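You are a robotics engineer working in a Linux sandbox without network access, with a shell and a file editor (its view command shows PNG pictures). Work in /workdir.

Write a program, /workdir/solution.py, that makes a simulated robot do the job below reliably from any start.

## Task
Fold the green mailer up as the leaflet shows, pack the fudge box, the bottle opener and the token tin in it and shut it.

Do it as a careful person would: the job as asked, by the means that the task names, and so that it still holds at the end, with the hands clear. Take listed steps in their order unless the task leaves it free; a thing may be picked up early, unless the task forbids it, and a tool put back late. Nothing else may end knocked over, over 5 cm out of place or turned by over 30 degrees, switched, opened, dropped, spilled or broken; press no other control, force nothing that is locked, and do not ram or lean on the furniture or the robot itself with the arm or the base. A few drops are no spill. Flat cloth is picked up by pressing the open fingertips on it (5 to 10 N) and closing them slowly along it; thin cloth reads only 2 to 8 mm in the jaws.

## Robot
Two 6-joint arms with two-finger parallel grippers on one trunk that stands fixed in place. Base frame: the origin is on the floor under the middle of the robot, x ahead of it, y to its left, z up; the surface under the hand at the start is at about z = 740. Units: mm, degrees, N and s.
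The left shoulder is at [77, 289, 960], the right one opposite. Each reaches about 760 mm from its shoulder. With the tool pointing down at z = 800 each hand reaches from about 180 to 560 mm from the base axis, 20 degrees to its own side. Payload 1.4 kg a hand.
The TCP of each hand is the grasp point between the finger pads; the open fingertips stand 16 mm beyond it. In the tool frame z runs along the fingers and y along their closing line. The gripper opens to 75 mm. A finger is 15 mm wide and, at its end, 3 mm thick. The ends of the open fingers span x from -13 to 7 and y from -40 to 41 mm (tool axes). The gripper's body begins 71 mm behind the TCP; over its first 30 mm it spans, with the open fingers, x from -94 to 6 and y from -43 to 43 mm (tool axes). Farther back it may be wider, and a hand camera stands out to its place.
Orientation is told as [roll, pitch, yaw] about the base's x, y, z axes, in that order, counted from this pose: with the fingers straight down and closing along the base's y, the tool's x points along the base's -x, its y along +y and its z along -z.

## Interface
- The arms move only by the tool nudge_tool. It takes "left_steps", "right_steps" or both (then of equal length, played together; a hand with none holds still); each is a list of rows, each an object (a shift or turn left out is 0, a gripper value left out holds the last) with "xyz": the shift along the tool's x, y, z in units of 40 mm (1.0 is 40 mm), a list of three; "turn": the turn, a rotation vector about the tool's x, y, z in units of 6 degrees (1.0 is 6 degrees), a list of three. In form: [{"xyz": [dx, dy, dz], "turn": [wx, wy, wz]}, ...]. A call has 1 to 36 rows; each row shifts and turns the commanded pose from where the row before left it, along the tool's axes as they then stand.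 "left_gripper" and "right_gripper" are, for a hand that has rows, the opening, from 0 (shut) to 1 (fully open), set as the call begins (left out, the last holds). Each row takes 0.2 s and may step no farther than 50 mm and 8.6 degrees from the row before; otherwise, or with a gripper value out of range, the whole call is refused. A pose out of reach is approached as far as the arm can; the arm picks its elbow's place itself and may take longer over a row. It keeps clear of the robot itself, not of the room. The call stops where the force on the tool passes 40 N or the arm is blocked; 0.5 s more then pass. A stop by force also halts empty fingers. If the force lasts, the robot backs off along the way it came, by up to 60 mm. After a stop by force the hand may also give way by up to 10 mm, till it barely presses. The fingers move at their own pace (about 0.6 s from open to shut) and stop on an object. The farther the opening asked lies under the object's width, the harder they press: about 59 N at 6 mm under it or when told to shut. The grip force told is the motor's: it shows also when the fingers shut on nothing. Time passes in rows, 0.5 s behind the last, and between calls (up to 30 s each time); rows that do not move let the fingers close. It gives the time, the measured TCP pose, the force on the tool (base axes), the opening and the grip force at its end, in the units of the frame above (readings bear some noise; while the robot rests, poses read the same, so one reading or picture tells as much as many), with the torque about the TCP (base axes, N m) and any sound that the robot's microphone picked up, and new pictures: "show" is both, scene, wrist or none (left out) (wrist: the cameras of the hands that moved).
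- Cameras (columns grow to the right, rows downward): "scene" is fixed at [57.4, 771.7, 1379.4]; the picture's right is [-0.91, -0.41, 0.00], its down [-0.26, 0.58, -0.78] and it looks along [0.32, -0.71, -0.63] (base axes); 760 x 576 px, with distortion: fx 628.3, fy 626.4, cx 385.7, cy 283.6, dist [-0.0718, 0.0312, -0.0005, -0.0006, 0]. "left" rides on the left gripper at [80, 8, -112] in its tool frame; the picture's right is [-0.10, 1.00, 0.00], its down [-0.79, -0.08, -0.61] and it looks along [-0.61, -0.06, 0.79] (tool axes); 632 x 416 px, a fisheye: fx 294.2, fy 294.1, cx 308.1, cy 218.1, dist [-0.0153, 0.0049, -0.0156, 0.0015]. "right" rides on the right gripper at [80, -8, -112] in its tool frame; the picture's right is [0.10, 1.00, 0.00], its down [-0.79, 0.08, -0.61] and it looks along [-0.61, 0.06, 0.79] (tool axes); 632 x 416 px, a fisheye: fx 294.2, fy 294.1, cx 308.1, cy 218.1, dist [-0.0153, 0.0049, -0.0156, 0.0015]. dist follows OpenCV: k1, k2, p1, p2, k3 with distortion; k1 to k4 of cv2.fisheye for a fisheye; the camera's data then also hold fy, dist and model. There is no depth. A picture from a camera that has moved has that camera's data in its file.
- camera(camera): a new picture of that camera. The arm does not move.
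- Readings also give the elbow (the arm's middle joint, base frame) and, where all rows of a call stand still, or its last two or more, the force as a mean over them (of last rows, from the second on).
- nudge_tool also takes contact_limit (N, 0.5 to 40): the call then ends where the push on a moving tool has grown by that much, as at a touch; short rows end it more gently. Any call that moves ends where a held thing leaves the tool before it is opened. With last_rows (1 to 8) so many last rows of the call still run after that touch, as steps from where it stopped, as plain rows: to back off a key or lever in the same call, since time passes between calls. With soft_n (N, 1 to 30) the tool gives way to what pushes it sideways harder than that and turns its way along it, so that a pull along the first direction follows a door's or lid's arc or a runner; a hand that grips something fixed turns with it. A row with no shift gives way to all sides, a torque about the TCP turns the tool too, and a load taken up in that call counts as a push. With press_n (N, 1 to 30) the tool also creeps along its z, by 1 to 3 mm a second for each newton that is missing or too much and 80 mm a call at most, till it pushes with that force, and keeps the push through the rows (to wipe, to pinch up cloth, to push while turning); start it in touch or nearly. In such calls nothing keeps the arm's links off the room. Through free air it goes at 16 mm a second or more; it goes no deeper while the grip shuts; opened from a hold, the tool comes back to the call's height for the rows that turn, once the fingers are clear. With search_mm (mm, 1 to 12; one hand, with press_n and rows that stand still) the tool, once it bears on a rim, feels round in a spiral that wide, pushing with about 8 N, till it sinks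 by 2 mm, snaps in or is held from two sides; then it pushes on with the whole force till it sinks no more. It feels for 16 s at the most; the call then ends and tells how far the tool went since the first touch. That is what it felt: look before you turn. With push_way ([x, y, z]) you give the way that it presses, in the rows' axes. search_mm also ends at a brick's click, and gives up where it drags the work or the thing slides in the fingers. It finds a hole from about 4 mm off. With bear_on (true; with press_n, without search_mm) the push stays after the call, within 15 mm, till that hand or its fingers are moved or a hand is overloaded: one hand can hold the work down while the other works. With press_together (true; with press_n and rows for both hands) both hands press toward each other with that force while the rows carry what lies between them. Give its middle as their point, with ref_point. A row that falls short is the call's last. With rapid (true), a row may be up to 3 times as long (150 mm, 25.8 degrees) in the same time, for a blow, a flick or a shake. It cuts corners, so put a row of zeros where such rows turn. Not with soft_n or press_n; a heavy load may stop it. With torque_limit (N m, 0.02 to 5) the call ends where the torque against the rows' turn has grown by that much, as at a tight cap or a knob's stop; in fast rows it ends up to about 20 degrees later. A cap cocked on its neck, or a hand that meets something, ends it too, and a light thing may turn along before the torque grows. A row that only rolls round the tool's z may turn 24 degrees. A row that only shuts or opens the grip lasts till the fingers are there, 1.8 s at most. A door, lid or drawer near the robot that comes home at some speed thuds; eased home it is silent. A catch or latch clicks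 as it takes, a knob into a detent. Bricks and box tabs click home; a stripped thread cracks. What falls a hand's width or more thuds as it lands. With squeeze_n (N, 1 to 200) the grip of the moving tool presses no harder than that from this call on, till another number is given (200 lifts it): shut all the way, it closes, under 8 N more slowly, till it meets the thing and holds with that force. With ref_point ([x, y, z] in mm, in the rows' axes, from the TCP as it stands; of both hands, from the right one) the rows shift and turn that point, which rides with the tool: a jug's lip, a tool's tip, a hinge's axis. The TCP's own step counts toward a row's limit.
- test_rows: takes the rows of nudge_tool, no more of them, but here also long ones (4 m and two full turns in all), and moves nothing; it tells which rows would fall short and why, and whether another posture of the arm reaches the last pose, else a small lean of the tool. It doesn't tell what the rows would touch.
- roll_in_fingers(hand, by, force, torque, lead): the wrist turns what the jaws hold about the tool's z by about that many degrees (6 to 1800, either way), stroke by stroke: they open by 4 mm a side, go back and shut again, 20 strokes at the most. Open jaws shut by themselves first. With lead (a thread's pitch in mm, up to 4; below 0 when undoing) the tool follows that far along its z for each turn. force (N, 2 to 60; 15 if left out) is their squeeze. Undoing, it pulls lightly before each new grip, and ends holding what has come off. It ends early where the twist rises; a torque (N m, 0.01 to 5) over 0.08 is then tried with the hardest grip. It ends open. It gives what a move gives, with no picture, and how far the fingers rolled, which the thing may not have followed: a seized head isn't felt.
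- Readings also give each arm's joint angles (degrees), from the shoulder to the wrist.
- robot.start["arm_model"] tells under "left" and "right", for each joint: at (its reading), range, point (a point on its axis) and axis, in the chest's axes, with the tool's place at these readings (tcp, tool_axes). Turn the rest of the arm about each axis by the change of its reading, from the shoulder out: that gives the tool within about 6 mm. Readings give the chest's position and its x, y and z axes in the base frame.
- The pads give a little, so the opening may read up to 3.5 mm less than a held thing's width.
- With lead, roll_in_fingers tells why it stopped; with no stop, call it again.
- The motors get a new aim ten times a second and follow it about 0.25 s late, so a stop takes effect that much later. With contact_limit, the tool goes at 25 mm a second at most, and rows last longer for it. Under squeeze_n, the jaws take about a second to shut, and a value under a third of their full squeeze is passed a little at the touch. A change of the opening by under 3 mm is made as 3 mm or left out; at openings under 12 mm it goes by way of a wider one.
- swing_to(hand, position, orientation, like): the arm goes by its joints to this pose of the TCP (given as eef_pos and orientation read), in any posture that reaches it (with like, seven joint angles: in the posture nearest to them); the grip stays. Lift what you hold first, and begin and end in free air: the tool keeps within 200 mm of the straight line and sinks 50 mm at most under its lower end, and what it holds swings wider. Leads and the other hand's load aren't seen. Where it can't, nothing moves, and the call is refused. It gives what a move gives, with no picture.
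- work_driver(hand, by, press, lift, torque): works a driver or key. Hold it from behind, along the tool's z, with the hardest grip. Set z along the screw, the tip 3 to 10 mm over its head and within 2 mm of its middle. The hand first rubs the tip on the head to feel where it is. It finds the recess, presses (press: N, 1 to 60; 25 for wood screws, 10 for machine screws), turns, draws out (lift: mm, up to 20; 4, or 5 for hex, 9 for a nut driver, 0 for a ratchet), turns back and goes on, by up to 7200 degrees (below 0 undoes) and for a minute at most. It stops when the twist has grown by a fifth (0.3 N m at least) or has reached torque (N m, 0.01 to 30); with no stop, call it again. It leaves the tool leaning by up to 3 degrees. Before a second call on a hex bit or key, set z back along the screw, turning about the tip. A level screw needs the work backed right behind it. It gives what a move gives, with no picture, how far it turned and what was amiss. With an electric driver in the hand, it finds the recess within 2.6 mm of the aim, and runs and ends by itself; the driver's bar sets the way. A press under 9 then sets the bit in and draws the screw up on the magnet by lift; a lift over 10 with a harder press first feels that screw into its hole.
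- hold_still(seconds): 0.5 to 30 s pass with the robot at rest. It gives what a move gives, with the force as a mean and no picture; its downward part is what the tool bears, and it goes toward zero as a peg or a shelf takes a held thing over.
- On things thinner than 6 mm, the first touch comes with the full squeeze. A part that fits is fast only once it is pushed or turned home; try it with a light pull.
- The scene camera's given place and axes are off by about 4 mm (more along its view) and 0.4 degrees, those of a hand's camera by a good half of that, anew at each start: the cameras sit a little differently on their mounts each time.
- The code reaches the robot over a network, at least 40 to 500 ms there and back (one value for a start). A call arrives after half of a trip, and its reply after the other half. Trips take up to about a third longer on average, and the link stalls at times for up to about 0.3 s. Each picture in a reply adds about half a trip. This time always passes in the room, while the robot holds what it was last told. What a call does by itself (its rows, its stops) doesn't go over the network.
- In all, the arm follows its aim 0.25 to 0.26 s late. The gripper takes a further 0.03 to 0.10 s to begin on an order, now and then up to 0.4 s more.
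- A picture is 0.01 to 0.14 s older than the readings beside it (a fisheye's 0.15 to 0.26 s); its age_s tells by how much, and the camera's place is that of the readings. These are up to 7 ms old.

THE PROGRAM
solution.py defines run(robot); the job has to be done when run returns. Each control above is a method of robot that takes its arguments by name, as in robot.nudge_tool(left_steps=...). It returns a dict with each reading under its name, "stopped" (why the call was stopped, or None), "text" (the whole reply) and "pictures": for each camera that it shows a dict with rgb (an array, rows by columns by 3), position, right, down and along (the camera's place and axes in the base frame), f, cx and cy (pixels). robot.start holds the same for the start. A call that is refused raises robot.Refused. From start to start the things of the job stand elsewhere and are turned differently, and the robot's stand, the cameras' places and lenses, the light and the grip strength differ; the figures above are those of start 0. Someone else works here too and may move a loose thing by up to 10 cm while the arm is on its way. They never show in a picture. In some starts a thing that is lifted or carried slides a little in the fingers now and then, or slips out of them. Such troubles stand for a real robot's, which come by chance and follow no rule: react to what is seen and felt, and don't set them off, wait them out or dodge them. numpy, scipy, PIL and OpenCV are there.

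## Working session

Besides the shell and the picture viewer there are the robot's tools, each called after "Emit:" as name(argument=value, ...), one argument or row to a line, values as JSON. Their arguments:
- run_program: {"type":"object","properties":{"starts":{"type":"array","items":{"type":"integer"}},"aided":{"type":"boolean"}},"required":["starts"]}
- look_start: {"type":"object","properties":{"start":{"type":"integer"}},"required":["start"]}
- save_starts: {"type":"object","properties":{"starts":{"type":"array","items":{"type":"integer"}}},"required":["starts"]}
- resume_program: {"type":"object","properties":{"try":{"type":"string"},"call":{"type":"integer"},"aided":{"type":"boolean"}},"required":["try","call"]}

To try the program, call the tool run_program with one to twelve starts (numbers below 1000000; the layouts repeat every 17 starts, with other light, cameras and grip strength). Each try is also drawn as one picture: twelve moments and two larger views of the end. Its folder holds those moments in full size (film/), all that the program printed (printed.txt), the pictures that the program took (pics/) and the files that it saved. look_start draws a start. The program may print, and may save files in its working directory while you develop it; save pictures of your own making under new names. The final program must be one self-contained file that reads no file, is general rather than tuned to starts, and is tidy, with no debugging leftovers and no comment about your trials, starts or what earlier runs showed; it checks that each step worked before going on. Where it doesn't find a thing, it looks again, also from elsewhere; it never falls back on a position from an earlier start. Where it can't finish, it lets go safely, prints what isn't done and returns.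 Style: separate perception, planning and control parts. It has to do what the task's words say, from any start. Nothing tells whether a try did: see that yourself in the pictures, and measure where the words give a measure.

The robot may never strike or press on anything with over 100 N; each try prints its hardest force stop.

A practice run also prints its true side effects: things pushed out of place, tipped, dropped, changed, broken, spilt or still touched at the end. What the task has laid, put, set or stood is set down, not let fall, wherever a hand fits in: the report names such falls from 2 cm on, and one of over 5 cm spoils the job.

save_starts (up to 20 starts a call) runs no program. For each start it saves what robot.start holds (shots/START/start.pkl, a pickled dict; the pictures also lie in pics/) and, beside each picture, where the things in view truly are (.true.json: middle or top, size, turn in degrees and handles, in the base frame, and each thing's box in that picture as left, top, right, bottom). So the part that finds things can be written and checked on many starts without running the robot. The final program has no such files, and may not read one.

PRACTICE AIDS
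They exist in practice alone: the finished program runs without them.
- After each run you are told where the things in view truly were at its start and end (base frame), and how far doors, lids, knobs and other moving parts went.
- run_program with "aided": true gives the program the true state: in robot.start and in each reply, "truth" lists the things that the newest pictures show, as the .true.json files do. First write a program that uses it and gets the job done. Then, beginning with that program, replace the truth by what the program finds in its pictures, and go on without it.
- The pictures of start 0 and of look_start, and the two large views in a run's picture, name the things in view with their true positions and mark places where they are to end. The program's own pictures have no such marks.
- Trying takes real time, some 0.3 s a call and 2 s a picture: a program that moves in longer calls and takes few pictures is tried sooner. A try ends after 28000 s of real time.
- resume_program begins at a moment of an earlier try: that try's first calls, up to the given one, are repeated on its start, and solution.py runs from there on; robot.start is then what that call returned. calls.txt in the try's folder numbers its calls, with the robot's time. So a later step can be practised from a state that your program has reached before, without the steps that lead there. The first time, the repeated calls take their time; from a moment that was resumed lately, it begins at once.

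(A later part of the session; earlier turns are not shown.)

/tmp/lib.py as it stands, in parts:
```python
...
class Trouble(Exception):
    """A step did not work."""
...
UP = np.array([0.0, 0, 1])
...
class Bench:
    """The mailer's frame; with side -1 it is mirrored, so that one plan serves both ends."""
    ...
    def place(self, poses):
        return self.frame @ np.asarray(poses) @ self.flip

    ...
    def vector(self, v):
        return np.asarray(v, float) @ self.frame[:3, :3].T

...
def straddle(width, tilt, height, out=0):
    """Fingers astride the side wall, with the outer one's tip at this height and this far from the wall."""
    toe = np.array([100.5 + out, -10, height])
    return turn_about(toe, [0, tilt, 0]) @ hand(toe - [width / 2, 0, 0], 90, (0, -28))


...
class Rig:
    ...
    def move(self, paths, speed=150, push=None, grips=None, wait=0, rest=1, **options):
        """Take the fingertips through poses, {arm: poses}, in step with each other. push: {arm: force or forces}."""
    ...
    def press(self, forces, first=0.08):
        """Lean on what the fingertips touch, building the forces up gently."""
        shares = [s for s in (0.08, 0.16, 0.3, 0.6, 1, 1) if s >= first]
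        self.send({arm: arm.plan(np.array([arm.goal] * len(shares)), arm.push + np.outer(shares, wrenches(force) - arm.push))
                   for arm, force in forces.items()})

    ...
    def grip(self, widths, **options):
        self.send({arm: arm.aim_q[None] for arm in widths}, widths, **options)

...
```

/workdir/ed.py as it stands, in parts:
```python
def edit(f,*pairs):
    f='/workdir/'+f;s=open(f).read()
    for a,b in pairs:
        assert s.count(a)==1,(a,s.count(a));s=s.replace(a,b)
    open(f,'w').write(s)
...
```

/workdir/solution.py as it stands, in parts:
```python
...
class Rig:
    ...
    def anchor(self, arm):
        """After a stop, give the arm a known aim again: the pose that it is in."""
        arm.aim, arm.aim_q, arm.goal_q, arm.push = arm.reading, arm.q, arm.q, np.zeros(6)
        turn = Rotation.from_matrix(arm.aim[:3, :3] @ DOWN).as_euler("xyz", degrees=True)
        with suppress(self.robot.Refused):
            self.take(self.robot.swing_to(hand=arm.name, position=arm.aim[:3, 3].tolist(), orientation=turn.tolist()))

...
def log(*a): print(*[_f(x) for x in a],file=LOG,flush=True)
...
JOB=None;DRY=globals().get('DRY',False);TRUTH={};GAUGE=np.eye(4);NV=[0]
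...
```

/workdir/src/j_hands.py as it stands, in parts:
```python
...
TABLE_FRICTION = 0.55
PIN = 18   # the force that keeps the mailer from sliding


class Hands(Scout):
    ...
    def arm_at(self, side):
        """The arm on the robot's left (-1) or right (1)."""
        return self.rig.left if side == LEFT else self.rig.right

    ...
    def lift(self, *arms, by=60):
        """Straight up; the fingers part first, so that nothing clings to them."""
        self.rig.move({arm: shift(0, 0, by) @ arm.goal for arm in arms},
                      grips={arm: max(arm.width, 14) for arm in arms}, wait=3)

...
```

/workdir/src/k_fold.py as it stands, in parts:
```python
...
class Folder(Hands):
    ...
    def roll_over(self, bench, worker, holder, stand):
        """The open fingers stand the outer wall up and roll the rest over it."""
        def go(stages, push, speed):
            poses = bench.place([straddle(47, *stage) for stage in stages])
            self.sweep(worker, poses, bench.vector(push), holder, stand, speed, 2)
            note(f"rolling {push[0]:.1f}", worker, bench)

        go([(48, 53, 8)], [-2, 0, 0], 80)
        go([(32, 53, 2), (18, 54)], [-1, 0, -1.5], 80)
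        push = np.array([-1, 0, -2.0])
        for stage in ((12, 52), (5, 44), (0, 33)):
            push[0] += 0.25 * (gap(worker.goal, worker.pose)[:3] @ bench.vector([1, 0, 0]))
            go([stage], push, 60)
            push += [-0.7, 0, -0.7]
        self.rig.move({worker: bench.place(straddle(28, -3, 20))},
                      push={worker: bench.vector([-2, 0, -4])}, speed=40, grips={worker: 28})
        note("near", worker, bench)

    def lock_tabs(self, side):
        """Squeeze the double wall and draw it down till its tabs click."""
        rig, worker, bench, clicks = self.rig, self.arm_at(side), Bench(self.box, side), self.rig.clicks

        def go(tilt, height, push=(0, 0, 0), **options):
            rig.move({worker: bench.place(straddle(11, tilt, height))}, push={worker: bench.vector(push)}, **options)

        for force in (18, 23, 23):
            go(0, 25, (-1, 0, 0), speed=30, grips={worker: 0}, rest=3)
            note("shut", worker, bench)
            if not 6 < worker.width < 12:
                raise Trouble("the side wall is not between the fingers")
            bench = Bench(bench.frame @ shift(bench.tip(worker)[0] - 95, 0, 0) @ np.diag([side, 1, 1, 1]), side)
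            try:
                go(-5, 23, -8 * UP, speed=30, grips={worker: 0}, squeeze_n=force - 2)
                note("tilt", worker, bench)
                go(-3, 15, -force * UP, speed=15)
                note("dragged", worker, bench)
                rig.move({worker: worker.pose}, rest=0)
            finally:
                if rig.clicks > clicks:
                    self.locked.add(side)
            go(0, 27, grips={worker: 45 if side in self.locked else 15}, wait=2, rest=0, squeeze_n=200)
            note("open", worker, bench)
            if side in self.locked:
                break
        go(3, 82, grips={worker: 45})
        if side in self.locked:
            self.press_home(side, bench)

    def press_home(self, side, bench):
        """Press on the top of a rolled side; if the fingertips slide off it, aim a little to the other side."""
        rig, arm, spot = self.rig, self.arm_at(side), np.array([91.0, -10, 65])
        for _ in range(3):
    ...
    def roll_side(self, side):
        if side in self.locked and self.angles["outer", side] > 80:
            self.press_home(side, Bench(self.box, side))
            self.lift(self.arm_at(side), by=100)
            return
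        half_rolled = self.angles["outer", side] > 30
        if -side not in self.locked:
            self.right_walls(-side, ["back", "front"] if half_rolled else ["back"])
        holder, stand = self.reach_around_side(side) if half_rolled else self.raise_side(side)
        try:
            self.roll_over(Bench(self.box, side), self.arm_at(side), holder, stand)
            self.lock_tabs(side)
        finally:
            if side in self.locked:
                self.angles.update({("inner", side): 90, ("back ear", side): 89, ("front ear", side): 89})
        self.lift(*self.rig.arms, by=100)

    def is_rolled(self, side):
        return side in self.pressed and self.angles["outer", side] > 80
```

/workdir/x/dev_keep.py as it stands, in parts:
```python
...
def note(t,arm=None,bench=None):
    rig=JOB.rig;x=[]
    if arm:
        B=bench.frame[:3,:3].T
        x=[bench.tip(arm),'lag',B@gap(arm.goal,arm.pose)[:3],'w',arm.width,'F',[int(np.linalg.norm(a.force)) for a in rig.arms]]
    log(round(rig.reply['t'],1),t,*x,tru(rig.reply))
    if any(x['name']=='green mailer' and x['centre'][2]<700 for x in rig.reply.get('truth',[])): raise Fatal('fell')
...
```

```bash
cd /workdir; grep -h "Backing off" runs/0{58,63,66}_start*/printed.txt | sed 's/[0-9.]\+//g' | sort | uniq -c | sort -rn | cut -c1-220; cat src/g_plan.py
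```

```text
      3 Backing off from the step to turn the blank: stopped in row  (left hand): the force on the tool passed its limit at  N (the readings are from after the stop); the commanded pose is now the measured one
      3 Backing off from the step to roll the right side: stopped in row  (left hand): the force on the tool passed its limit at  N (the readings are from after the stop); the commanded pose is now the measured one
      2 Backing off from the step to turn the blank: stopped in row  (right hand): the force on the tool passed its limit at  N (the readings are from after the stop); the commanded pose is now the measured one
      2 Backing off from the step to tuck the lid in: a hand fell short of its pose
      2 Backing off from the step to raise the back wall: stopped in row  (left hand): the force on the tool passed its limit at  N (the readings are from after the stop); the commanded pose is now the measured one
      2 Backing off from the step to pack the token tin: the right hand cannot reach [  -  ]
      1 Backing off from the step to roll the right side: stopped in row  (right hand): the force on the tool passed its limit at  N (the readings are from after the stop); the commanded pose is now the measured one
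      1 Backing off from the step to roll the left side: stopped in row  (right hand): the force on the tool passed its limit at  N (the readings are from after the stop); the commanded pose is now the measured one
      1 Backing off from the step to pack the token tin: stopped in row  (right hand): the held thing left the tool; the commanded pose is now the measured one
      1 Backing off from the step to pack the fudge box: stopped in row  (left hand): the held thing left the tool; the commanded pose is now the measured one
      1 Backing off from the step to pack the fudge box: stopped in row  (left hand): the force on the tool passed its limit at  N (the readings are from after the stop); the commanded pose is now the measured one
      1 Backing off from the step to pack the bottle opener: stopped in row  (right hand): the force on the tool passed its limit at  N (the readings are from after the stop); the commanded pose is now the measured one
      1 Backing off from the step to loosen the tuck: stopped in row  (left hand): the force on the tool passed its limit at  N (the readings are from after the stop); the commanded pose is now the measured one
      1 Backing off from the step to loosen the front wall: stopped in row  (right hand): the force on the tool passed its limit at  N (the readings are from after the stop); the commanded pose is now the measured one


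# ======================================================================
# Planning: where things go, and the hand poses that take them there
# ======================================================================

HOVER = shift(0, 0, -60)   # where a hand waits before it goes for a thing
CARRY_HEIGHT = 42


def distances(points, others):
    """From each point to the nearest of the others."""
    return spatial.cKDTree(others).query(points)[0]


def headroom(poses):
    """How far above the table the hand's body stays at these fingertip poses."""
    return (poses[..., 2, :3] @ (HAND_BALLS[1:, :3] - TIP).T - HAND_BALLS[1:, 3]).min(-1) + poses[..., 2, 3] - TABLE_Z


def panel_edges(box, angles):
    """Points along the edges of the mailer's panels."""
    poses = panel_poses(angles)
    outlines = [apply(box @ poses[name], np.pad(panel[3], ((0, 0), (0, 1)))) for name, panel in PANELS.items()]
    return np.vstack([np.linspace(o, np.roll(o, 1, 0), 6).reshape(-1, 3) for o in outlines])


class Zone:
    """The convex part of the table that spans some points."""

    def __init__(self, points):
        self.sides = spatial.ConvexHull(points[:, :2]).equations

    def distance(self, points):
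        return (points[..., :2] @ self.sides[:, :2].T + self.sides[:, 2]).max(-1)


def sideways_pose(table):
    """Where the long walls are folded: the lid lies to the robot's left."""
    return flat_pose(min(max(table.far - 245, table.near + 105), 425), 0, 0)


def square_pose(table):
    """Where all later steps are done: the front wall faces the robot."""
    return flat_pose(np.clip(table.near + 85, 405, 430), 0, -90)


def turning_way(box, table, beyond=0, count=25):
    """Poses that lead the flat blank to its sideways pose, or some degrees beyond, clear of the leaflet."""
    shares, target = np.linspace(0, 1, count), sideways_pose(table)
    x, y = np.linspace(box[:2, 3], target[:2, 3], count).T
    first = wrap(yaw_of(box) + 45) - 45
    yaw = np.linspace(first, -np.sign(first) * beyond, count)
    over = np.array([apply(pose, RIM)[:, 0].max() for pose in flat_pose(x, y, yaw)]) - (table.far - 8)
    return flat_pose(x - np.maximum(0, over - max(0, over[0]) * (1 - shares)), y, yaw)


def work_zone(box, table):
    """What the mailer and the hands will sweep over until the packing."""
    for_hands = [apply(sideways_pose(table), [[-20, 420, 0], [110, 420, 0]]),
                 apply(square_pose(table), [[x, y, 0] for x in (-335, 335) for y in (-75, 100)])]
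    return Zone(np.vstack([apply(pose, RIM) for pose in turning_way(box, table)] + for_hands))


def drag_spots(boxes, table):
    """A spot on the flat card for each hand: far apart, on the table and in reach all the way."""
    grid = np.mgrid[-210:211:15, -105:271:15].reshape(2, -1).T
    ring = 14 * np.array([[1, 0], [0, 1], [-1, 0], [0, -1]])
    spots = np.array([[*p, BOARD] for p in grid if on_blank(p + ring).all()])
    tracks = np.array([apply(box, spots)[:, :2] for box in boxes])
    on_base = (np.abs(spots[:, :2]) < [110, 70]).all(1)
    worth = []
    for side in (1, -1):
        far = np.linalg.norm(tracks - [60, 300 * side], axis=-1).max(0)
        worth.append(-2 * np.maximum(0, far - 500) - 60 * on_base - 1000 * (tracks[..., 0].min(0) < max(table.near + 30, 305)))
    apart = np.minimum((tracks[:, :, None, 1] - tracks[:, None, :, 1]).min(0), 300)
    left, right = np.unravel_index((apart + worth[0][:, None] + worth[1] - 0.01 * np.abs(spots).sum(1)).argmax(), apart.shape)
    return spots[left], spots[right]


def plan_turn(arms, box, target):
    """An arm, and its poses that lead the mailer by the front wall toward a target, as far as one grip reaches."""
    boxes = blend(box, target, np.linspace(0, 1, 13))
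    ways = np.array([boxes @ hand([along, -61, 42], yaw, (lean, -2)) for along in (35, -35) for yaw in (0, 180)
                     for lean in (0, 10, -10)])
    for arm in arms:
        ease = np.minimum.accumulate(np.minimum(arm.ease(ways), arm.ease(shift(0, 0, 85) @ ways)), axis=1)
        best = np.clip(ease, 0, 25).sum(1) + 1000 * (ease > 0).sum(1)
        if best.max() >= 2000:
            return arm, ways[best.argmax(), ease[best.argmax()] > 0]
    raise Trouble("the front wall is out of reach")


def free_spot(item, arm, table, zone, others):
    """The best place for an item: on the open table, outside the zone, handy for the arm, with a clear way to it."""
    home, here = arm.chain.points[0, :2], item.pose[:2, 3]
    spots = np.mgrid[290:541:12, -540:541:12].reshape(2, -1).T.astype(float)
    spots = spots[(spots[:, 1] * home[1] > 0) & (table.room(spots) > item.radius + 10)]
    if not len(spots):
        raise Trouble("there is no free place on the table")
    way = distances(np.linspace(here, spots, 12)[1:], others).min(0)
    worth = (2 * np.minimum(zone.distance(spots) - item.radius, 15)
             + np.minimum(distances(spots, others) - item.radius, 40) + 0.3 * np.minimum(way - item.radius, 5)
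             - 0.5 * np.maximum(0, np.linalg.norm(spots - home, axis=1) - 420) - 0.3 * np.maximum(0, 330 - spots[:, 0])
             - 0.02 * np.linalg.norm(spots - here, axis=1))
    return spots[worth.argmax()]


def plan_drag(arm, item, spot, obstacles):
    """Fingertip poses that draw an item toward a spot: from behind it where the hand gets there, else by its top.
    The first two lie in the air: over the item, and over the place to touch down."""
    middle = item.pose[:2, 3]
    onward, homeward = unit(spot - middle), unit(arm.chain.points[0, :2] - middle)
    end = middle + onward * min(160, np.linalg.norm(spot - middle))
    back, aside = ((middle - item.footprint()) @ [[onward[0], -onward[1]], [onward[1], onward[0]]]).T
    behind = back[np.abs(aside) < 15].max()
    options = [(turn, lean) for turn in (0, -45, 45, -90, 90) for lean in range(-40, 61, 5)]
    for first, last, height, least in ((behind + 28, behind, 1, 5), (0, 0, item.height, -5)):
        start = middle - first * onward
        track = TABLE_Z * UP + [[*middle, item.height], [*start, 32],
                                *np.linspace([*start, height], [*end - last * onward, height], 5)]
        ways = np.array([hand(track, arm.bearing(middle) + turn, lean * homeward) for turn, lean in options])
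        ways = ways @ shift(3, 0, 0)
        ways[..., 2, 3] += 10 * np.abs(ways[..., 2, 0])   # it is the tips' lower corner that touches
        ways[:, 0] = ways[:, 0] @ HOVER
        ease = np.minimum(arm.ease(ways, obstacles), headroom(ways) - 5).min(1)
        best = (np.minimum(ease, 18) - np.abs(options) @ [0.01, 0.2]).argmax()
        if ease[best] > least:
            log("drag", first, options[best], ease[best], ways[best, [2, -1], :3, 3], arm.posture(ways[best, :3])[0][:, 2])
            return ways[best]
    raise Trouble(f"the {item.name} is out of reach")


def plan_carry(arm, item, grips, targets, obstacles, bulk=None):
    """The grip and the target pose that suit the arm best, or None; bulk is the way the hand has to face at the target."""
    picks = item.pose @ grips
    at_pick = arm.ease(np.array([picks @ HOVER, picks, shift(0, 0, CARRY_HEIGHT) @ picks]), obstacles).min(0)
    places = targets[:, None] @ grips
    usable = np.broadcast_to(at_pick > 0, places.shape[:2]).copy()
    if bulk is not None:
        usable &= -places[..., :3, 0] @ bulk > 0.99
    if not usable.any():
        return None
    target, grip = np.nonzero(usable)
    ease = np.minimum(np.minimum(at_pick[grip], arm.ease(places[usable], obstacles if bulk is None else None)), 25)
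    best = (ease - 10 * np.linalg.norm(grips[grip, :2, 2], axis=1) - 0.1 * target).argmax()
    return (grips[grip[best]], targets[target[best]]) if ease[best] > 0 else None


def wall_force(angle, lever=52, width=190):
    """The push that holds a crease at this angle."""
    return 2.26 * width * np.radians(0.45 * angle + 5.5) / lever


def on_tuck(lid, tuck, lever, height):
    return on_panel("tuck", {"back": 89, "lid": lid, "tuck": tuck}, [0, 236.7 + lever, height])


def straddle(width, tilt, height, out=0):
    """Fingers astride the side wall, with the outer one's tip at this height and this far from the wall."""
    toe = np.array([100.5 + out, -10, height])
    return turn_about(toe, [0, tilt, 0]) @ hand(toe - [width / 2, 0, 0], 90, (0, -28))
```

```bash
cd /workdir; cp -r src src_066; python3 - <<'E'
from ed import edit
edit('src/j_hands.py',("""PIN = 18   # the force that keeps the mailer from sliding
""","""PIN = 18         # the force that keeps the mailer from sliding
LIGHT_PIN = 10   # the force that steadies it, and lets it yield to the other hand's closing fingers
"""))
edit('src/k_fold.py',
("""            push += [-0.7, 0, -0.7]
        self.rig.move({worker: bench.place(straddle(28, -3, 20))},
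                      push={worker: bench.vector([-2, 0, -4])}, speed=40, grips={worker: 28})
""","""            push += [-0.7, 0, -0.7]
        self.rig.press({holder: -LIGHT_PIN * UP}, 0.6)
        self.rig.move({worker: bench.place(straddle(28, -3, 20))},
                      push={worker: bench.vector([-2, 0, -4])}, speed=40, grips={worker: 28}, squeeze_n=20)
"""),
('''    def lock_tabs(self, side):
        """Squeeze the double wall and draw it down till its tabs click."""
        rig, worker, bench, clicks = self.rig, self.arm_at(side), Bench(self.box, side), self.rig.clicks
''','''    def lock_tabs(self, side, clicks):
        """Squeeze the double wall and draw it down till more clicks than these were heard; tell where the wall stands."""
        rig, worker, bench = self.rig, self.arm_at(side), Bench(self.box, side)
'''),
("""            go(0, 25, (-1, 0, 0), speed=30, grips={worker: 0}, rest=3)
            note("shut", worker, bench)
""","""            go(0, 25, (-1, 0, 0), speed=30, grips={worker: 0}, rest=3, squeeze_n=20)
            note("gently", worker, bench)
            rig.grip({worker: 0}, squeeze_n=200)
            note("shut", worker, bench)
"""),
("""            try:
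                go(-5, 23, -8 * UP, speed=30, grips={worker: 0}, squeeze_n=force - 2)
                note("tilt", worker, bench)
                go(-3, 15, -force * UP, speed=15)
                note("dragged", worker, bench)
                rig.move({worker: worker.pose}, rest=0)
            finally:
                if rig.clicks > clicks:
                    self.locked.add(side)
            go(0, 27, grips={worker: 45 if side in self.locked else 15}, wait=2, rest=0, squeeze_n=200)
            note("open", worker, bench)
            if side in self.locked:
                break
        go(3, 82, grips={worker: 45})
        if side in self.locked:
            self.press_home(side, bench)
""","""            go(-5, 23, -8 * UP, speed=30, grips={worker: 0}, squeeze_n=force - 2)
            note("tilt", worker, bench)
            go(-3, 15, -force * UP, speed=15)
            note("dragged", worker, bench)
            rig.move({worker: worker.pose}, rest=0)
            go(0, 27, grips={worker: 45 if rig.clicks > clicks else 15}, wait=2, rest=0, squeeze_n=200)
            note("open", worker, bench)
            if rig.clicks > clicks:
                go(3, 82, grips={worker: 45})
                return bench
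        raise Trouble("the tabs did not click")

    def leave_side(self, worker, holder, stand):
        \"\"\"A side that is not locked springs against the fingers: keep the mailer pinned until they are out.\"\"\"
        self.rig.move({holder: stand}, push={holder: -PIN * UP}, speed=40)
        self.rig.grip({worker: 47}, squeeze_n=200)
        self.lift(worker, by=75)
        note("left", worker, Bench(self.box))
"""),
("""        if side in self.locked and self.angles["outer", side] > 80:
            self.press_home(side, Bench(self.box, side))
            self.lift(self.arm_at(side), by=100)
            return
""","""        rig, worker = self.rig, self.arm_at(side)
        if side in self.locked and self.angles["outer", side] > 80:
            self.press_home(side, Bench(self.box, side))
            self.lift(worker, by=100)
            return
"""),
("""        try:
            self.roll_over(Bench(self.box, side), self.arm_at(side), holder, stand)
            self.lock_tabs(side)
        finally:
            if side in self.locked:
                self.angles.update({("inner", side): 90, ("back ear", side): 89, ("front ear", side): 89})
        self.lift(*self.rig.arms, by=100)
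""","""        clicks = rig.clicks
        try:
            self.roll_over(Bench(self.box, side), worker, holder, stand)
            bench = self.lock_tabs(side, clicks)
        except Trouble:
            self.leave_side(worker, holder, stand)
            raise
        finally:
            if rig.clicks > clicks:
                self.locked.add(side)
                self.angles.update({("inner", side): 90, ("back ear", side): 89, ("front ear", side): 89})
        self.press_home(side, bench)
        self.lift(*rig.arms, by=100)
"""))
E
cat ed.py; sed -n '/def roll_over/,$p' src/k_fold.py; grep -n "squeeze_n" src/*.py | cut -c1-170
```

```text
def edit(f,*pairs):
    f='/workdir/'+f;s=open(f).read()
    for a,b in pairs:
        assert s.count(a)==1,(a,s.count(a));s=s.replace(a,b)
    open(f,'w').write(s)
def cut(f,a,b,new=''):
    f='/workdir/'+f;s=open(f).read();i=s.index(a);j=s.index(b,i) if b else len(s);open(f,'w').write(s[:i]+new+s[j:])
    def roll_over(self, bench, worker, holder, stand):
        """The open fingers stand the outer wall up and roll the rest over it."""
        def go(stages, push, speed):
            poses = bench.place([straddle(47, *stage) for stage in stages])
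            self.sweep(worker, poses, bench.vector(push), holder, stand, speed, 2)
            note(f"rolling {push[0]:.1f}", worker, bench)

        go([(48, 53, 8)], [-2, 0, 0], 80)
        go([(32, 53, 2), (18, 54)], [-1, 0, -1.5], 80)
        push = np.array([-1, 0, -2.0])
        for stage in ((12, 52), (5, 44), (0, 33)):
            push[0] += 0.25 * (gap(worker.goal, worker.pose)[:3] @ bench.vector([1, 0, 0]))
            go([stage], push, 60)
            push += [-0.7, 0, -0.7]
        self.rig.press({holder: -LIGHT_PIN * UP}, 0.6)
        self.rig.move({worker: bench.place(straddle(28, -3, 20))},
                      push={worker: bench.vector([-2, 0, -4])}, speed=40, grips={worker: 28}, squeeze_n=20)
        note("near", worker, bench)

    def lock_tabs(self, side, clicks):
        """Squeeze the double wall and draw it down till more clicks than these were heard; tell where the wall stands."""
        rig, worker, bench = self.rig, self.arm_at(side), Bench(self.box, side)

        def go(tilt, height, push=(0, 0, 0), **options):
            rig.move({worker: bench.place(straddle(11, tilt, height))}, push={worker: bench.vector(push)}, **options)

        for force in (18, 23, 23):
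            go(0, 25, (-1, 0, 0), speed=30, grips={worker: 0}, rest=3, squeeze_n=20)
            note("gently", worker, bench)
            rig.grip({worker: 0}, squeeze_n=200)
            note("shut", worker, bench)
            if not 6 < worker.width < 12:
                raise Trouble("the side wall is not between the fingers")
            bench = Bench(bench.frame @ shift(bench.tip(worker)[0] - 95, 0, 0) @ np.diag([side, 1, 1, 1]), side)
            go(-5, 23, -8 * UP, speed=30, grips={worker: 0}, squeeze_n=force - 2)
            note("tilt", worker, bench)
            go(-3, 15, -force * UP, speed=15)
            note("dragged", worker, bench)
            rig.move({worker: worker.pose}, rest=0)
            go(0, 27, grips={worker: 45 if rig.clicks > clicks else 15}, wait=2, rest=0, squeeze_n=200)
            note("open", worker, bench)
            if rig.clicks > clicks:
                go(3, 82, grips={worker: 45})
                return bench
        raise Trouble("the tabs did not click")

    def leave_side(self, worker, holder, stand):
        """A side that is not locked springs against the fingers: keep the mailer pinned until they are out."""
        self.rig.move({holder: stand}, push={holder: -PIN * UP}, speed=40)
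        self.rig.grip({worker: 47}, squeeze_n=200)
        self.lift(worker, by=75)
        note("left", worker, Bench(self.box))

    def press_home(self, side, bench):
        """Press on the top of a rolled side; if the fingertips slide off it, aim a little to the other side."""
        rig, arm, spot = self.rig, self.arm_at(side), np.array([91.0, -10, 65])
        for _ in range(3):
            top = bench.hand(spot, 48, (4, -25))
            rig.move({arm: [shift(0, 0, z) @ top for z in (20, 9)]}, grips={arm: 0}, rest=2)
            rig.settle(arm)
            rig.move({arm: top}, speed=30)
            rig.press({arm: -15 * UP})
            note("pressed", arm, bench)
            x, _, z = bench.tip(arm)
            if z > 56:
                self.pressed.add(side)
                return
            spot[0] += 4 * np.sign(95 - x)
            rig.move({arm: shift(0, 0, 85 - z) @ arm.pose})

    def roll_side(self, side):
        rig, worker = self.rig, self.arm_at(side)
        if side in self.locked and self.angles["outer", side] > 80:
            self.press_home(side, Bench(self.box, side))
            self.lift(worker, by=100)
            return
        half_rolled = self.angles["outer", side] > 30
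        if -side not in self.locked:
            self.right_walls(-side, ["back", "front"] if half_rolled else ["back"])
        holder, stand = self.reach_around_side(side) if half_rolled else self.raise_side(side)
        clicks = rig.clicks
        try:
            self.roll_over(Bench(self.box, side), worker, holder, stand)
            bench = self.lock_tabs(side, clicks)
        except Trouble:
            self.leave_side(worker, holder, stand)
            raise
        finally:
            if rig.clicks > clicks:
                self.locked.add(side)
                self.angles.update({("inner", side): 90, ("back ear", side): 89, ("front ear", side): 89})
        self.press_home(side, bench)
        self.lift(*rig.arms, by=100)

    def is_rolled(self, side):
        return side in self.pressed and self.angles["outer", side] > 80
src/k_fold.py:53:        rig.move({arm: [shift(0, 0, z) @ above for z in (60, 12)]}, grips={arm: 75}, rest=2, squeeze_n=squeeze)
src/k_fold.py:74:        rig.grip({arm: 75}, squeeze_n=200)
src/k_fold.py:215:            self.grip_card(arm, squeeze_n=8)
src/k_fold.py:224:            rig.move({arm: [arm.goal @ shift(0, 0, -z) for z in (20, 75)]}, grips={arm: 36}, wait=4, squeeze_n=200)
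src/k_fold.py:284:                      push={worker: bench.vector([-2, 0, -4])}, speed=40, grips={worker: 28}, squeeze_n=20)
src/k_fold.py:295:            go(0, 25, (-1, 0, 0), speed=30, grips={worker: 0}, rest=3, squeeze_n=20)
src/k_fold.py:297:            rig.grip({worker: 0}, squeeze_n=200)
src/k_fold.py:302:            go(-5, 23, -8 * UP, speed=30, grips={worker: 0}, squeeze_n=force - 2)
src/k_fold.py:307:            go(0, 27, grips={worker: 45 if rig.clicks > clicks else 15}, wait=2, rest=0, squeeze_n=200)
src/k_fold.py:317:        self.rig.grip({worker: 47}, squeeze_n=200)
src/l_pack.py:36:        rig.grip({arm: 0}, squeeze_n=30)
src/l_pack.py:57:        self.rig.move({arm: [arm.goal @ shift(0, 0, -z) for z in (30, 75)]}, grips={arm: width}, wait=3, squeeze_n=200)
src/l_pack.py:124:        rig.move({arm: self.box @ above @ grip}, grips={arm: arm.width + 7}, wait=3, speed=90, squeeze_n=200)
src/n_job.py:70:                             wait=3, speed=80, squeeze_n=200)
```

```bash
cd /workdir; grep -h "heard" runs/0[3-6]*_start*/log.txt | sed 's/TXT [0-9.]* //' | sort | uniq -c | sort -rn | head; grep -h -B1 "heard: click" runs/0[3-6]*_start*/log.txt | grep -v "heard\|^--\|call " | awk '{print $2}' | sort | uniq -c | sort -rn | head -20; cat src/i_scout.py
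```

```text
     61   heard: click, click
      1   heard: thud, thud, thud, thud
      1   heard: thud
      1   KEYS {'heard': 'click, click'}
     57 tilt
      2 shut
      1 pressed
      1 459.8


# ======================================================================
# Control: looking around
# ======================================================================

# The left hand's x, y, z, yaw and lean; the right hand mirrors it.
STAND_BACK, OVERHEAD = (370, 230, 960, 0, 0), (490, 210, 980, -45, -15)
LOOKOUTS = [(300, 380, 950, 0, 0), (330, 400, 950, -85, 0), (440, 330, 940, 40, 0), (420, 200, 960, -50, 0),
            (290, 300, 950, -30, 0)]
# Around the blank: x, y, z, yaw and lean.
SIGHTING_POSES = [(20, 30, 160, -20, -20, 10), (40, 60, 110, -50, -20, 20), (-40, 90, 90, 20, 0, 30),
                  (60, -40, 80, -70, -30, 10), (0, -40, 130, 0, -35, -10), (-70, 20, 70, -100, -20, 15),
                  (50, 110, 70, 40, -20, 10), (20, 0, 90, -35, -30, -10)]
SURE, FAIR = 0.55, 0.33   # how well an item has to match: anywhere, and where it is expected


class Scout:
    """What is known of the table, the mailer and the items, and the moves that find it out."""

    def __init__(self, rig):
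        self.rig = rig
        self.items = things_to_pack()
        self.box = self.table = None
        self.angles = dict.fromkeys(CREASES, 0.0)

    def go_to(self, lookout, *arms, opening=0):
        x, y, z, yaw, lean = lookout
        arms = arms or self.rig.arms
        goals = {arm: hand([x, arm.outward * y, z], arm.outward * yaw, (lean, 0)) for arm in arms}
        self.rig.travel(goals, grips=dict.fromkeys(arms, opening))
        for arm in arms:
            if np.abs(arm.aim_q - arm.q).max() > 3:
                log("ASTRAY", arm.name, arm.aim_q - arm.q)
                self.rig.anchor(arm)
                self.rig.travel({arm: goals[arm]})

    def sight(self, arm):
        """Look at the flat blank and learn from it how the arm errs. view.camera is None if it is not seen."""
        view = self.rig.look(arm)
        tips = finger_tips(view, arm.nominal_mount)
        if tips is not None:
            arm.tips.append(tips)
            arm.mount = fit_mount(view, arm.nominal_mount, np.median(arm.tips, 0))
        view.camera = sight_blank(view, self.box)
        if view.camera is not None:
            if self.box is None:
                self.box = laid_flat(view.pose @ inv(view.camera))
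            log(arm.name, "off", gap(self.box @ view.camera, view.pose), len(arm.tips))
            arm.sightings.append((view.q, view.camera))
            self.box = calibrate(self.rig.arms, self.box)
        return view

    def sight_from(self, lookout):
        self.go_to(lookout, opening=75)
        return [self.sight(arm) for arm in self.rig.arms]

    def sight_closely(self, arm):
        s, (x, y) = arm.outward, (400, 0) if self.box is None else self.box[:2, 3]
        middle = np.array([np.clip(x, 380, 450), s * np.clip(s * y / 2, 0, 80), TABLE_Z])
        self.go_to(LOOKOUTS[0], *[other for other in self.rig.arms if other is not arm], opening=75)
        views = []
        for x, y, z, yaw, ahead, aside in SIGHTING_POSES:
            self.rig.travel({arm: hand(middle + [x, s * y, z], s * yaw, (ahead, s * aside))}, speed=170, rest=3)
            views.append(self.sight(arm))
        self.go_to(STAND_BACK, arm, opening=75)
        return views

    def survey(self):
        """Find the blank, calibrate the arms on it, and find the table's edges and the items."""
        arms = self.rig.arms
        for _ in range(3):
            self.box = None
            for arm in arms:
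                arm.sightings = []
            first = self.sight_from(LOOKOUTS[0]) + self.sight_from(STAND_BACK)
            close = [view for arm in arms for view in self.sight_closely(arm)]
            last = self.sight_from(STAND_BACK)
            views = first + close + last
            for view in views:
                view.pose = view.arm.camera_at(view.q)
            moves = [np.linalg.norm(gap(view.pose @ inv(view.camera), self.box)[:3])
                     for view in views if view.camera is not None]
            log("moves", moves)
            if min(len(arm.sightings) for arm in arms) >= 6 and sorted(moves)[-2] < 6:
                break
        else:
            raise Trouble("the flat mailer is not found, or it does not lie still")
        self.table = Table(views)
        for item in self.items:
            if not self.spot(item, first + last):
                self.search(item)

    def spot(self, item, views):
        """Look for an item all over the table."""
        def doubt(pose):
            others = [other.pose for other in self.items if other is not item and other.pose is not None]
            taken = any(np.linalg.norm(gap(pose, other)[:2]) < 35 for other in others)
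            return (self.table.room(pose[:3, 3]) < -60) + 0.15 * taken

        matches = [find_item(view, item, flat_pose(450, 0, 0), (350, 640)) for view in views]
        score, pose = max(((score - doubt(pose), pose) for score, pose in matches), key=lambda match: match[0])
        log("spot", item.name, score, pose[:2, 3], yaw_of(pose))
        if score > SURE:
            item.pose = pose
        return score > SURE

    def search(self, item):
        for lookout in [STAND_BACK] + LOOKOUTS:
            self.go_to(lookout)
            if self.spot(item, [self.rig.look(arm) for arm in self.rig.arms]):
                return
        raise Trouble(f"the {item.name} is not found")

    def measure(self, views, changes, most=0.25):
        """Take the mailer's pose and crease angles from views; False if they do not fit well enough."""
        found = measure_mailer(views, self.box, self.angles, changes, most)
        if found:
            self.box, self.angles = found
        return bool(found)

    def locate(self, changes):
        """Stand back and measure the mailer; while it fits badly, look from elsewhere too."""
        views = []
        for lookout, most in ((STAND_BACK, 0.11), (OVERHEAD, 0.2), (LOOKOUTS[-1], 0.27), (LOOKOUTS[0], 0.33)):
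            self.go_to(lookout)
            views = views[-2:] + [self.rig.look(arm) for arm in self.rig.arms]
            if self.measure(views, changes, most):
                if lookout != STAND_BACK:
                    self.go_to(STAND_BACK)
                return
        raise Trouble("the mailer is not found")
```

```bash
cd /workdir; cat > x/inject_roll.py <<'E'
_note0=note;FIRED=set()
def note(t,arm=None,bench=None):
    _note0(t,arm,bench)
    if DRY or not STAGE[0].startswith(('09','10')): return
    rig=JOB.rig;v=int(round(rig.robot.start['left_eef_pos'][0]*10))%2
    want={(0,'09'):'gently',(1,'10'):'near'}.get((v,STAGE[0][:2]))
    if t==want and STAGE[0] not in FIRED:
        FIRED.add(STAGE[0]);log('INJECT',t)
        for a in rig.arms: rig.anchor(a)
        raise Trouble('injected')
E
./mk -235 0 10 free nodry; cat x/inject_roll.py >> solution.py; python3 -c "import ast;ast.parse(open('solution.py').read())"; timeout 300 python3 dry.py 7 </dev/null | tail -5
```

```text
done 632
dry ok 293 calls 632 s
turn_square:move({arm: way}, speed=120, rest=2) => right ('wing', -1):cam=1
```

Emit:
run_program(
  starts=[235,252,230,229],
  aided=true,
)

```text
start 235: the program ran to its end; ended at 798 s after 398 calls; force stops 0; side effects: none; picture: runs/068_start235/film.png
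truly, at the start (base frame, mm): green mailer middle [497.0, 50.0, 741.0], turned 108.0 degrees; fudge box middle [325.0, 502.0, 748.0], turned 54.0 degrees; green mailer inside top [493.0, 49.0, 743.0], turned 108.0 degrees; bottle opener middle [376.0, -274.0, 748.0], turned -70.0 degrees; token tin middle [330.0, -409.0, 748.0], turned -48.0 degrees; green mailer left lid wing middle [361.0, -111.0, 741.0], turned to 0.0 degrees (shut 90.0, open 0.0); green mailer right lid wing middle [292.0, 99.0, 741.0], turned to 0.0 degrees (shut 90.0, open 0.0); green mailer right back ear middle [375.0, 137.0, 741.0], turned to 0.0 degrees (shut 90.0, open 0.0); green mailer tuck flap middle [246.0, -33.0, 741.0], turned to -0.0 degrees (shut 90.0, open 0.0); green mailer lid middle [327.0, -6.0, 741.0], turned to -0.0 degrees (shut 90.0, open 0.0); green mailer left back ear middle [450.0, -93.0, 741.0], turned to 0.0 degrees (shut 90.0, open 0.0); green mailer back wall middle [411.0, 22.0, 741.0], turned to -0.0 degrees (shut 90.0, open 0.0); green mailer right outer wall middle [457.0, 173.0, 741.0], turned to -0.0 degrees (shut 90.0, open 0.0); green mailer right wall top middle [446.0, 207.0, 741.0], turned to 0.0 degrees (shut 90.0, open 0.0); green mailer right inner wall middle [435.0, 239.0, 741.0], turned to 0.0 degrees (shut 90.0, open 0.0); green mailer left outer wall middle [538.0, -74.0, 741.0], turned to -0.0 degrees (shut 90.0, open 0.0)
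truly, at the end (base frame, mm): green mailer middle [415.0, -1.0, 741.0], turned -92.0 degrees; fudge box middle [325.0, 502.0, 748.0], turned 54.0 degrees; green mailer inside top [419.0, -1.0, 743.0], turned -92.0 degrees; bottle opener middle [455.0, -425.0, 748.0], turned -72.0 degrees; token tin middle [330.0, -409.0, 748.0], turned -48.0 degrees; green mailer right lid wing middle [473.0, -113.0, 863.0], turned to 0.1 degrees (shut 90.0, open 0.0); green mailer left lid wing middle [480.0, 108.0, 863.0], turned to 0.1 degrees (shut 90.0, open 0.0); green mailer left wall top middle [418.0, 94.0, 804.0], turned to 93.7 degrees (shut 90.0, open 0.0); green mailer right wall top middle [412.0, -96.0, 804.0], turned to 93.1 degrees (shut 90.0, open 0.0); green mailer left outer wall middle [418.0, 98.0, 773.0], turned to 89.6 degrees (shut 90.0, open 0.0); green mailer right outer wall middle [412.0, -99.0, 773.0], turned to 89.6 degrees (shut 90.0, open 0.0); green mailer left inner wall middle [418.0, 91.0, 773.0], turned to 85.7 degrees (shut 90.0, open 0.0); green mailer right inner wall middle [412.0, -92.0, 773.0], turned to 86.3 degrees (shut 90.0, open 0.0); green mailer tuck flap middle [470.0, -2.0, 946.0], turned to 16.6 degrees (shut 90.0, open 0.0); green mailer lid middle [476.0, -3.0, 862.0], turned to -0.6 degrees (shut 90.0, open 0.0); green mailer front wall middle [356.0, 1.0, 773.0], turned to 89.3 degrees (shut 90.0, open 0.0)
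truly, parts that move: green mailer left lid wing turns from 90 (shut) to 0 (open) degrees: 0 at the start, 0 to 0.2 on the way, 0.1 at the end; green mailer right lid wing turns from 90 (shut) to 0 (open) degrees: 0 at the start, 0 to 0.2 on the way, 0.1 at the end; green mailer right back ear turns from 90 (shut) to 0 (open) degrees: 0 at the start, -78.8 to 145.2 on the way, 89.5 at the end; green mailer tuck flap turns from 90 (shut) to 0 (open) degrees: -0 at the start, -0.1 to 49.4 on the way, 16.6 at the end; green mailer lid turns from 90 (shut) to 0 (open) degrees: -0 at the start, -27.6 to 42.1 on the way, -0.6 at the end; green mailer left back ear turns from 90 (shut) to 0 (open) degrees: 0 at the start, -78.9 to 148 on the way, 90 at the end; green mailer back wall turns from 90 (shut) to 0 (open) degrees: -0 at the start, -0 to 161.6 on the way, 88.4 at the end; green mailer right outer wall turns from 90 (shut) to 0 (open) degrees: -0 at the start, -0 to 90.4 on the way, 89.6 at the end
Backing off from the step to roll the left side: injected
done 796

start 252: the program ran to its end; ended at 759 s after 416 calls; force stops 1, the hardest at 40 N; side effects: none; picture: runs/068_start252/film.png
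truly, at the start (base frame, mm): green mailer middle [497.0, 50.0, 741.0], turned 108.0 degrees; fudge box middle [325.0, 502.0, 748.0], turned 54.0 degrees; green mailer inside top [493.0, 49.0, 743.0], turned 108.0 degrees; bottle opener middle [376.0, -274.0, 748.0], turned -70.0 degrees; token tin middle [330.0, -409.0, 748.0], turned -48.0 degrees; green mailer right back ear middle [375.0, 137.0, 741.0], turned to 0.0 degrees (shut 90.0, open 0.0); green mailer right lid wing middle [292.0, 99.0, 741.0], turned to 0.0 degrees (shut 90.0, open 0.0); green mailer right wall top middle [446.0, 207.0, 741.0], turned to 0.0 degrees (shut 90.0, open 0.0); green mailer right outer wall middle [457.0, 173.0, 741.0], turned to -0.0 degrees (shut 90.0, open 0.0); green mailer right inner wall middle [435.0, 239.0, 741.0], turned to 0.0 degrees (shut 90.0, open 0.0); green mailer back wall middle [411.0, 22.0, 741.0], turned to -0.0 degrees (shut 90.0, open 0.0); green mailer tuck flap middle [246.0, -33.0, 741.0], turned to -0.0 degrees (shut 90.0, open 0.0); green mailer lid middle [327.0, -6.0, 741.0], turned to -0.0 degrees (shut 90.0, open 0.0); green mailer right front ear middle [544.0, 193.0, 741.0], turned to -0.0 degrees (shut 90.0, open 0.0); green mailer left lid wing middle [361.0, -111.0, 741.0], turned to 0.0 degrees (shut 90.0, open 0.0); green mailer front wall middle [583.0, 78.0, 741.0], turned to 0.0 degrees (shut 90.0, open 0.0)
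truly, at the end (base frame, mm): green mailer middle [411.0, -5.0, 741.0], turned -90.0 degrees; fudge box middle [325.0, 502.0, 748.0], turned 54.0 degrees; green mailer inside top [415.0, -5.0, 743.0], turned -90.0 degrees; bottle opener middle [457.0, -426.0, 748.0], turned -70.0 degrees; token tin middle [330.0, -409.0, 748.0], turned -48.0 degrees; green mailer left lid wing middle [481.0, 105.0, 862.0], turned to 0.2 degrees (shut 90.0, open 0.0); green mailer right lid wing middle [482.0, -115.0, 862.0], turned to 0.1 degrees (shut 90.0, open 0.0); green mailer left wall top middle [410.0, 90.0, 804.0], turned to 94.4 degrees (shut 90.0, open 0.0); green mailer right wall top middle [411.0, -101.0, 804.0], turned to 93.2 degrees (shut 90.0, open 0.0); green mailer left outer wall middle [410.0, 93.0, 773.0], turned to 89.6 degrees (shut 90.0, open 0.0); green mailer right outer wall middle [411.0, -104.0, 773.0], turned to 89.6 degrees (shut 90.0, open 0.0); green mailer left inner wall middle [410.0, 86.0, 773.0], turned to 84.9 degrees (shut 90.0, open 0.0); green mailer right inner wall middle [411.0, -97.0, 773.0], turned to 86.1 degrees (shut 90.0, open 0.0); green mailer tuck flap middle [489.0, -5.0, 945.0], turned to 16.9 degrees (shut 90.0, open 0.0); green mailer lid middle [481.0, -5.0, 861.0], turned to -10.3 degrees (shut 90.0, open 0.0); green mailer front wall middle [351.0, -6.0, 773.0], turned to 89.3 degrees (shut 90.0, open 0.0)
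truly, parts that move: green mailer right back ear turns from 90 (shut) to 0 (open) degrees: 0 at the start, -74.6 to 143.6 on the way, 89.5 at the end; green mailer right lid wing turns from 90 (shut) to 0 (open) degrees: 0 at the start, -0.1 to 0.1 on the way, 0.1 at the end; green mailer right wall top turns from 90 (shut) to 0 (open) degrees: 0 at the start, -0.2 to 98.4 on the way, 93.2 at the end; green mailer right outer wall turns from 90 (shut) to 0 (open) degrees: -0 at the start, -0 to 90.5 on the way, 89.6 at the end; green mailer right inner wall turns from 90 (shut) to 0 (open) degrees: 0 at the start, 0 to 111.3 on the way, 86.1 at the end; green mailer back wall turns from 90 (shut) to 0 (open) degrees: -0 at the start, -0 to 160.1 on the way, 89.3 at the end; green mailer tuck flap turns from 90 (shut) to 0 (open) degrees: -0 at the start, -0 to 50 on the way, 16.9 at the end; green mailer lid turns from 90 (shut) to 0 (open) degrees: -0 at the start, -26.2 to 13.4 on the way, -10.3 at the end
Backing off from the step to turn the blank: stopped in row 7 (right hand): the force on the tool passed its limit at 40 N (the readings are from after the stop); the commanded pose is now the measured one
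Backing off from the step to roll the right side: injected
done 758

start 230: the program ran to its end; ended at 927 s after 566 calls; force stops 0; side effects: none; picture: runs/068_start230/film.png
truly, at the start (base frame, mm): green mailer middle [465.0, -42.0, 741.0], turned -127.0 degrees; fudge box middle [629.0, 309.0, 748.0], turned -124.0 degrees; green mailer inside top [468.0, -44.0, 743.0], turned -127.0 degrees; bottle opener middle [508.0, -359.0, 748.0], turned 39.0 degrees; token tin middle [377.0, -327.0, 748.0], turned -23.0 degrees; green mailer right inner wall middle [346.0, -201.0, 741.0], turned to 0.0 degrees (shut 90.0, open 0.0); green mailer right wall top middle [367.0, -174.0, 741.0], turned to 0.0 degrees (shut 90.0, open 0.0); green mailer right outer wall middle [387.0, -146.0, 741.0], turned to -0.0 degrees (shut 90.0, open 0.0); green mailer right front ear middle [321.0, -86.0, 741.0], turned to -0.0 degrees (shut 90.0, open 0.0); green mailer right back ear middle [464.0, -192.0, 741.0], turned to 0.0 degrees (shut 90.0, open 0.0); green mailer right lid wing middle [544.0, -238.0, 741.0], turned to 0.0 degrees (shut 90.0, open 0.0); green mailer front wall middle [392.0, 12.0, 741.0], turned to 0.0 degrees (shut 90.0, open 0.0); green mailer back wall middle [538.0, -96.0, 741.0], turned to -0.0 degrees (shut 90.0, open 0.0); green mailer left front ear middle [466.0, 109.0, 741.0], turned to -0.0 degrees (shut 90.0, open 0.0); green mailer lid middle [609.0, -149.0, 741.0], turned to -0.0 degrees (shut 90.0, open 0.0); green mailer left outer wall middle [542.0, 63.0, 741.0], turned to -0.0 degrees (shut 90.0, open 0.0)
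truly, at the end (base frame, mm): green mailer middle [407.0, -25.0, 741.0], turned -91.0 degrees; fudge box middle [421.0, 485.0, 748.0], turned -121.0 degrees; green mailer inside top [411.0, -25.0, 743.0], turned -91.0 degrees; bottle opener middle [451.0, -435.0, 748.0], turned 41.0 degrees; token tin middle [374.0, -418.0, 748.0], turned -24.0 degrees; green mailer right lid wing middle [477.0, -137.0, 861.0], turned to 0.1 degrees (shut 90.0, open 0.0); green mailer right wall top middle [406.0, -120.0, 804.0], turned to 93.0 degrees (shut 90.0, open 0.0); green mailer left inner wall middle [411.0, 150.0, 781.0], turned to 0.8 degrees (shut 90.0, open 0.0); green mailer left lid wing middle [481.0, 84.0, 861.0], turned to 0.1 degrees (shut 90.0, open 0.0); green mailer right outer wall middle [406.0, -124.0, 773.0], turned to 89.6 degrees (shut 90.0, open 0.0); green mailer right inner wall middle [406.0, -116.0, 773.0], turned to 86.3 degrees (shut 90.0, open 0.0); green mailer tuck flap middle [489.0, -27.0, 945.0], turned to 14.7 degrees (shut 90.0, open 0.0); green mailer left wall top middle [410.0, 137.0, 749.0], turned to 64.3 degrees (shut 90.0, open 0.0); green mailer left front ear middle [374.0, 82.0, 772.0], turned to 63.9 degrees (shut 90.0, open 0.0); green mailer left outer wall middle [410.0, 105.0, 744.0], turned to 3.9 degrees (shut 90.0, open 0.0); green mailer left back ear middle [443.0, 73.0, 772.0], turned to 82.5 degrees (shut 90.0, open 0.0)
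truly, parts that move: green mailer right inner wall turns from 90 (shut) to 0 (open) degrees: 0 at the start, 0 to 111.5 on the way, 86.3 at the end; green mailer right wall top turns from 90 (shut) to 0 (open) degrees: 0 at the start, -0.1 to 98.4 on the way, 93 at the end; green mailer right outer wall turns from 90 (shut) to 0 (open) degrees: -0 at the start, -0.1 to 90.5 on the way, 89.6 at the end; green mailer right front ear turns from 90 (shut) to 0 (open) degrees: -0 at the start, -56.2 to 148.3 on the way, 89.5 at the end; green mailer right back ear turns from 90 (shut) to 0 (open) degrees: 0 at the start, -74.6 to 143.5 on the way, 89.5 at the end; green mailer right lid wing turns from 90 (shut) to 0 (open) degrees: 0 at the start, 0 to 0.2 on the way, 0.1 at the end; green mailer front wall turns from 90 (shut) to 0 (open) degrees: 0 at the start, -0.1 to 157.4 on the way, 89.3 at the end; green mailer back wall turns from 90 (shut) to 0 (open) degrees: -0 at the start, -0 to 160.1 on the way, 89 at the end
Backing off from the step to roll the right side: injected
Backing off from the step to roll the left side: the side wall is not between the fingers
Backing off from the step to roll the left side: the side wall is not between the fingers
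Backing off from the step to roll the left side: the side wall is not between the fingers
Backing off from the step to roll the left side: the side wall is not between the fingers
failed 10 roll the left side it did not work to roll the left side

start 229: the program ran to its end; ended at 749 s after 410 calls; force stops 0; side effects: none; picture: runs/068_start229/film.png
truly, at the start (base frame, mm): green mailer middle [345.0, 14.0, 741.0], turned 34.0 degrees; fudge box middle [379.0, 346.0, 748.0], turned -140.0 degrees; green mailer inside top [343.0, 17.0, 743.0], turned 34.0 degrees; bottle opener middle [462.0, -395.0, 748.0], turned -26.0 degrees; token tin middle [408.0, -217.0, 748.0], turned -125.0 degrees; green mailer back wall middle [294.0, 89.0, 741.0], turned to -0.0 degrees (shut 90.0, open 0.0); green mailer left front ear middle [295.0, -128.0, 741.0], turned to -0.0 degrees (shut 90.0, open 0.0); green mailer right back ear middle [395.0, 156.0, 741.0], turned to 0.0 degrees (shut 90.0, open 0.0); green mailer lid middle [244.0, 162.0, 741.0], turned to -0.0 degrees (shut 90.0, open 0.0); green mailer front wall middle [396.0, -61.0, 741.0], turned to 0.0 degrees (shut 90.0, open 0.0); green mailer right lid wing middle [335.0, 225.0, 741.0], turned to 0.0 degrees (shut 90.0, open 0.0); green mailer right outer wall middle [452.0, 87.0, 741.0], turned to -0.0 degrees (shut 90.0, open 0.0); green mailer left back ear middle [195.0, 19.0, 741.0], turned to 0.0 degrees (shut 90.0, open 0.0); green mailer right wall top middle [481.0, 107.0, 741.0], turned to 0.0 degrees (shut 90.0, open 0.0); green mailer left outer wall middle [237.0, -59.0, 741.0], turned to -0.0 degrees (shut 90.0, open 0.0); green mailer left lid wing middle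 [152.0, 101.0, 741.0], turned to 0.0 degrees (shut 90.0, open 0.0)
truly, at the end (base frame, mm): green mailer middle [427.0, -3.0, 741.0], turned -89.0 degrees; fudge box middle [377.0, 491.0, 748.0], turned -141.0 degrees; green mailer inside top [431.0, -3.0, 743.0], turned -89.0 degrees; bottle opener middle [462.0, -395.0, 748.0], turned -26.0 degrees; token tin middle [336.0, -389.0, 748.0], turned -125.0 degrees; green mailer left lid wing middle [486.0, 108.0, 863.0], turned to 0.1 degrees (shut 90.0, open 0.0); green mailer right lid wing middle [489.0, -112.0, 863.0], turned to 0.1 degrees (shut 90.0, open 0.0); green mailer left wall top middle [426.0, 93.0, 804.0], turned to 93.8 degrees (shut 90.0, open 0.0); green mailer right wall top middle [428.0, -98.0, 804.0], turned to 93.6 degrees (shut 90.0, open 0.0); green mailer left outer wall middle [426.0, 96.0, 773.0], turned to 89.6 degrees (shut 90.0, open 0.0); green mailer right outer wall middle [428.0, -101.0, 773.0], turned to 89.6 degrees (shut 90.0, open 0.0); green mailer left inner wall middle [426.0, 89.0, 773.0], turned to 85.6 degrees (shut 90.0, open 0.0); green mailer right inner wall middle [428.0, -94.0, 773.0], turned to 85.7 degrees (shut 90.0, open 0.0); green mailer tuck flap middle [481.0, -2.0, 946.0], turned to 18.2 degrees (shut 90.0, open 0.0); green mailer lid middle [488.0, -2.0, 862.0], turned to -0.3 degrees (shut 90.0, open 0.0); green mailer front wall middle [368.0, -3.0, 773.0], turned to 89.3 degrees (shut 90.0, open 0.0)
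truly, parts that move: green mailer back wall turns from 90 (shut) to 0 (open) degrees: -0 at the start, -0.1 to 160.5 on the way, 88.3 at the end; green mailer left front ear turns from 90 (shut) to 0 (open) degrees: -0 at the start, -73.7 to 148.1 on the way, 89.5 at the end; green mailer right back ear turns from 90 (shut) to 0 (open) degrees: 0 at the start, -75.9 to 146.5 on the way, 89.5 at the end; green mailer lid turns from 90 (shut) to 0 (open) degrees: -0 at the start, -25.7 to 44.6 on the way, -0.3 at the end; green mailer front wall turns from 90 (shut) to 0 (open) degrees: 0 at the start, 0 to 162.1 on the way, 89.3 at the end; green mailer right lid wing turns from 90 (shut) to 0 (open) degrees: 0 at the start, -0.3 to 0.2 on the way, 0.1 at the end; green mailer right outer wall turns from 90 (shut) to 0 (open) degrees: -0 at the start, -0 to 90.4 on the way, 89.6 at the end; green mailer left back ear turns from 90 (shut) to 0 (open) degrees: 0 at the start, -75.9 to 146.5 on the way, 90 at the end
Backing off from the step to roll the left side: injected
done 748
```

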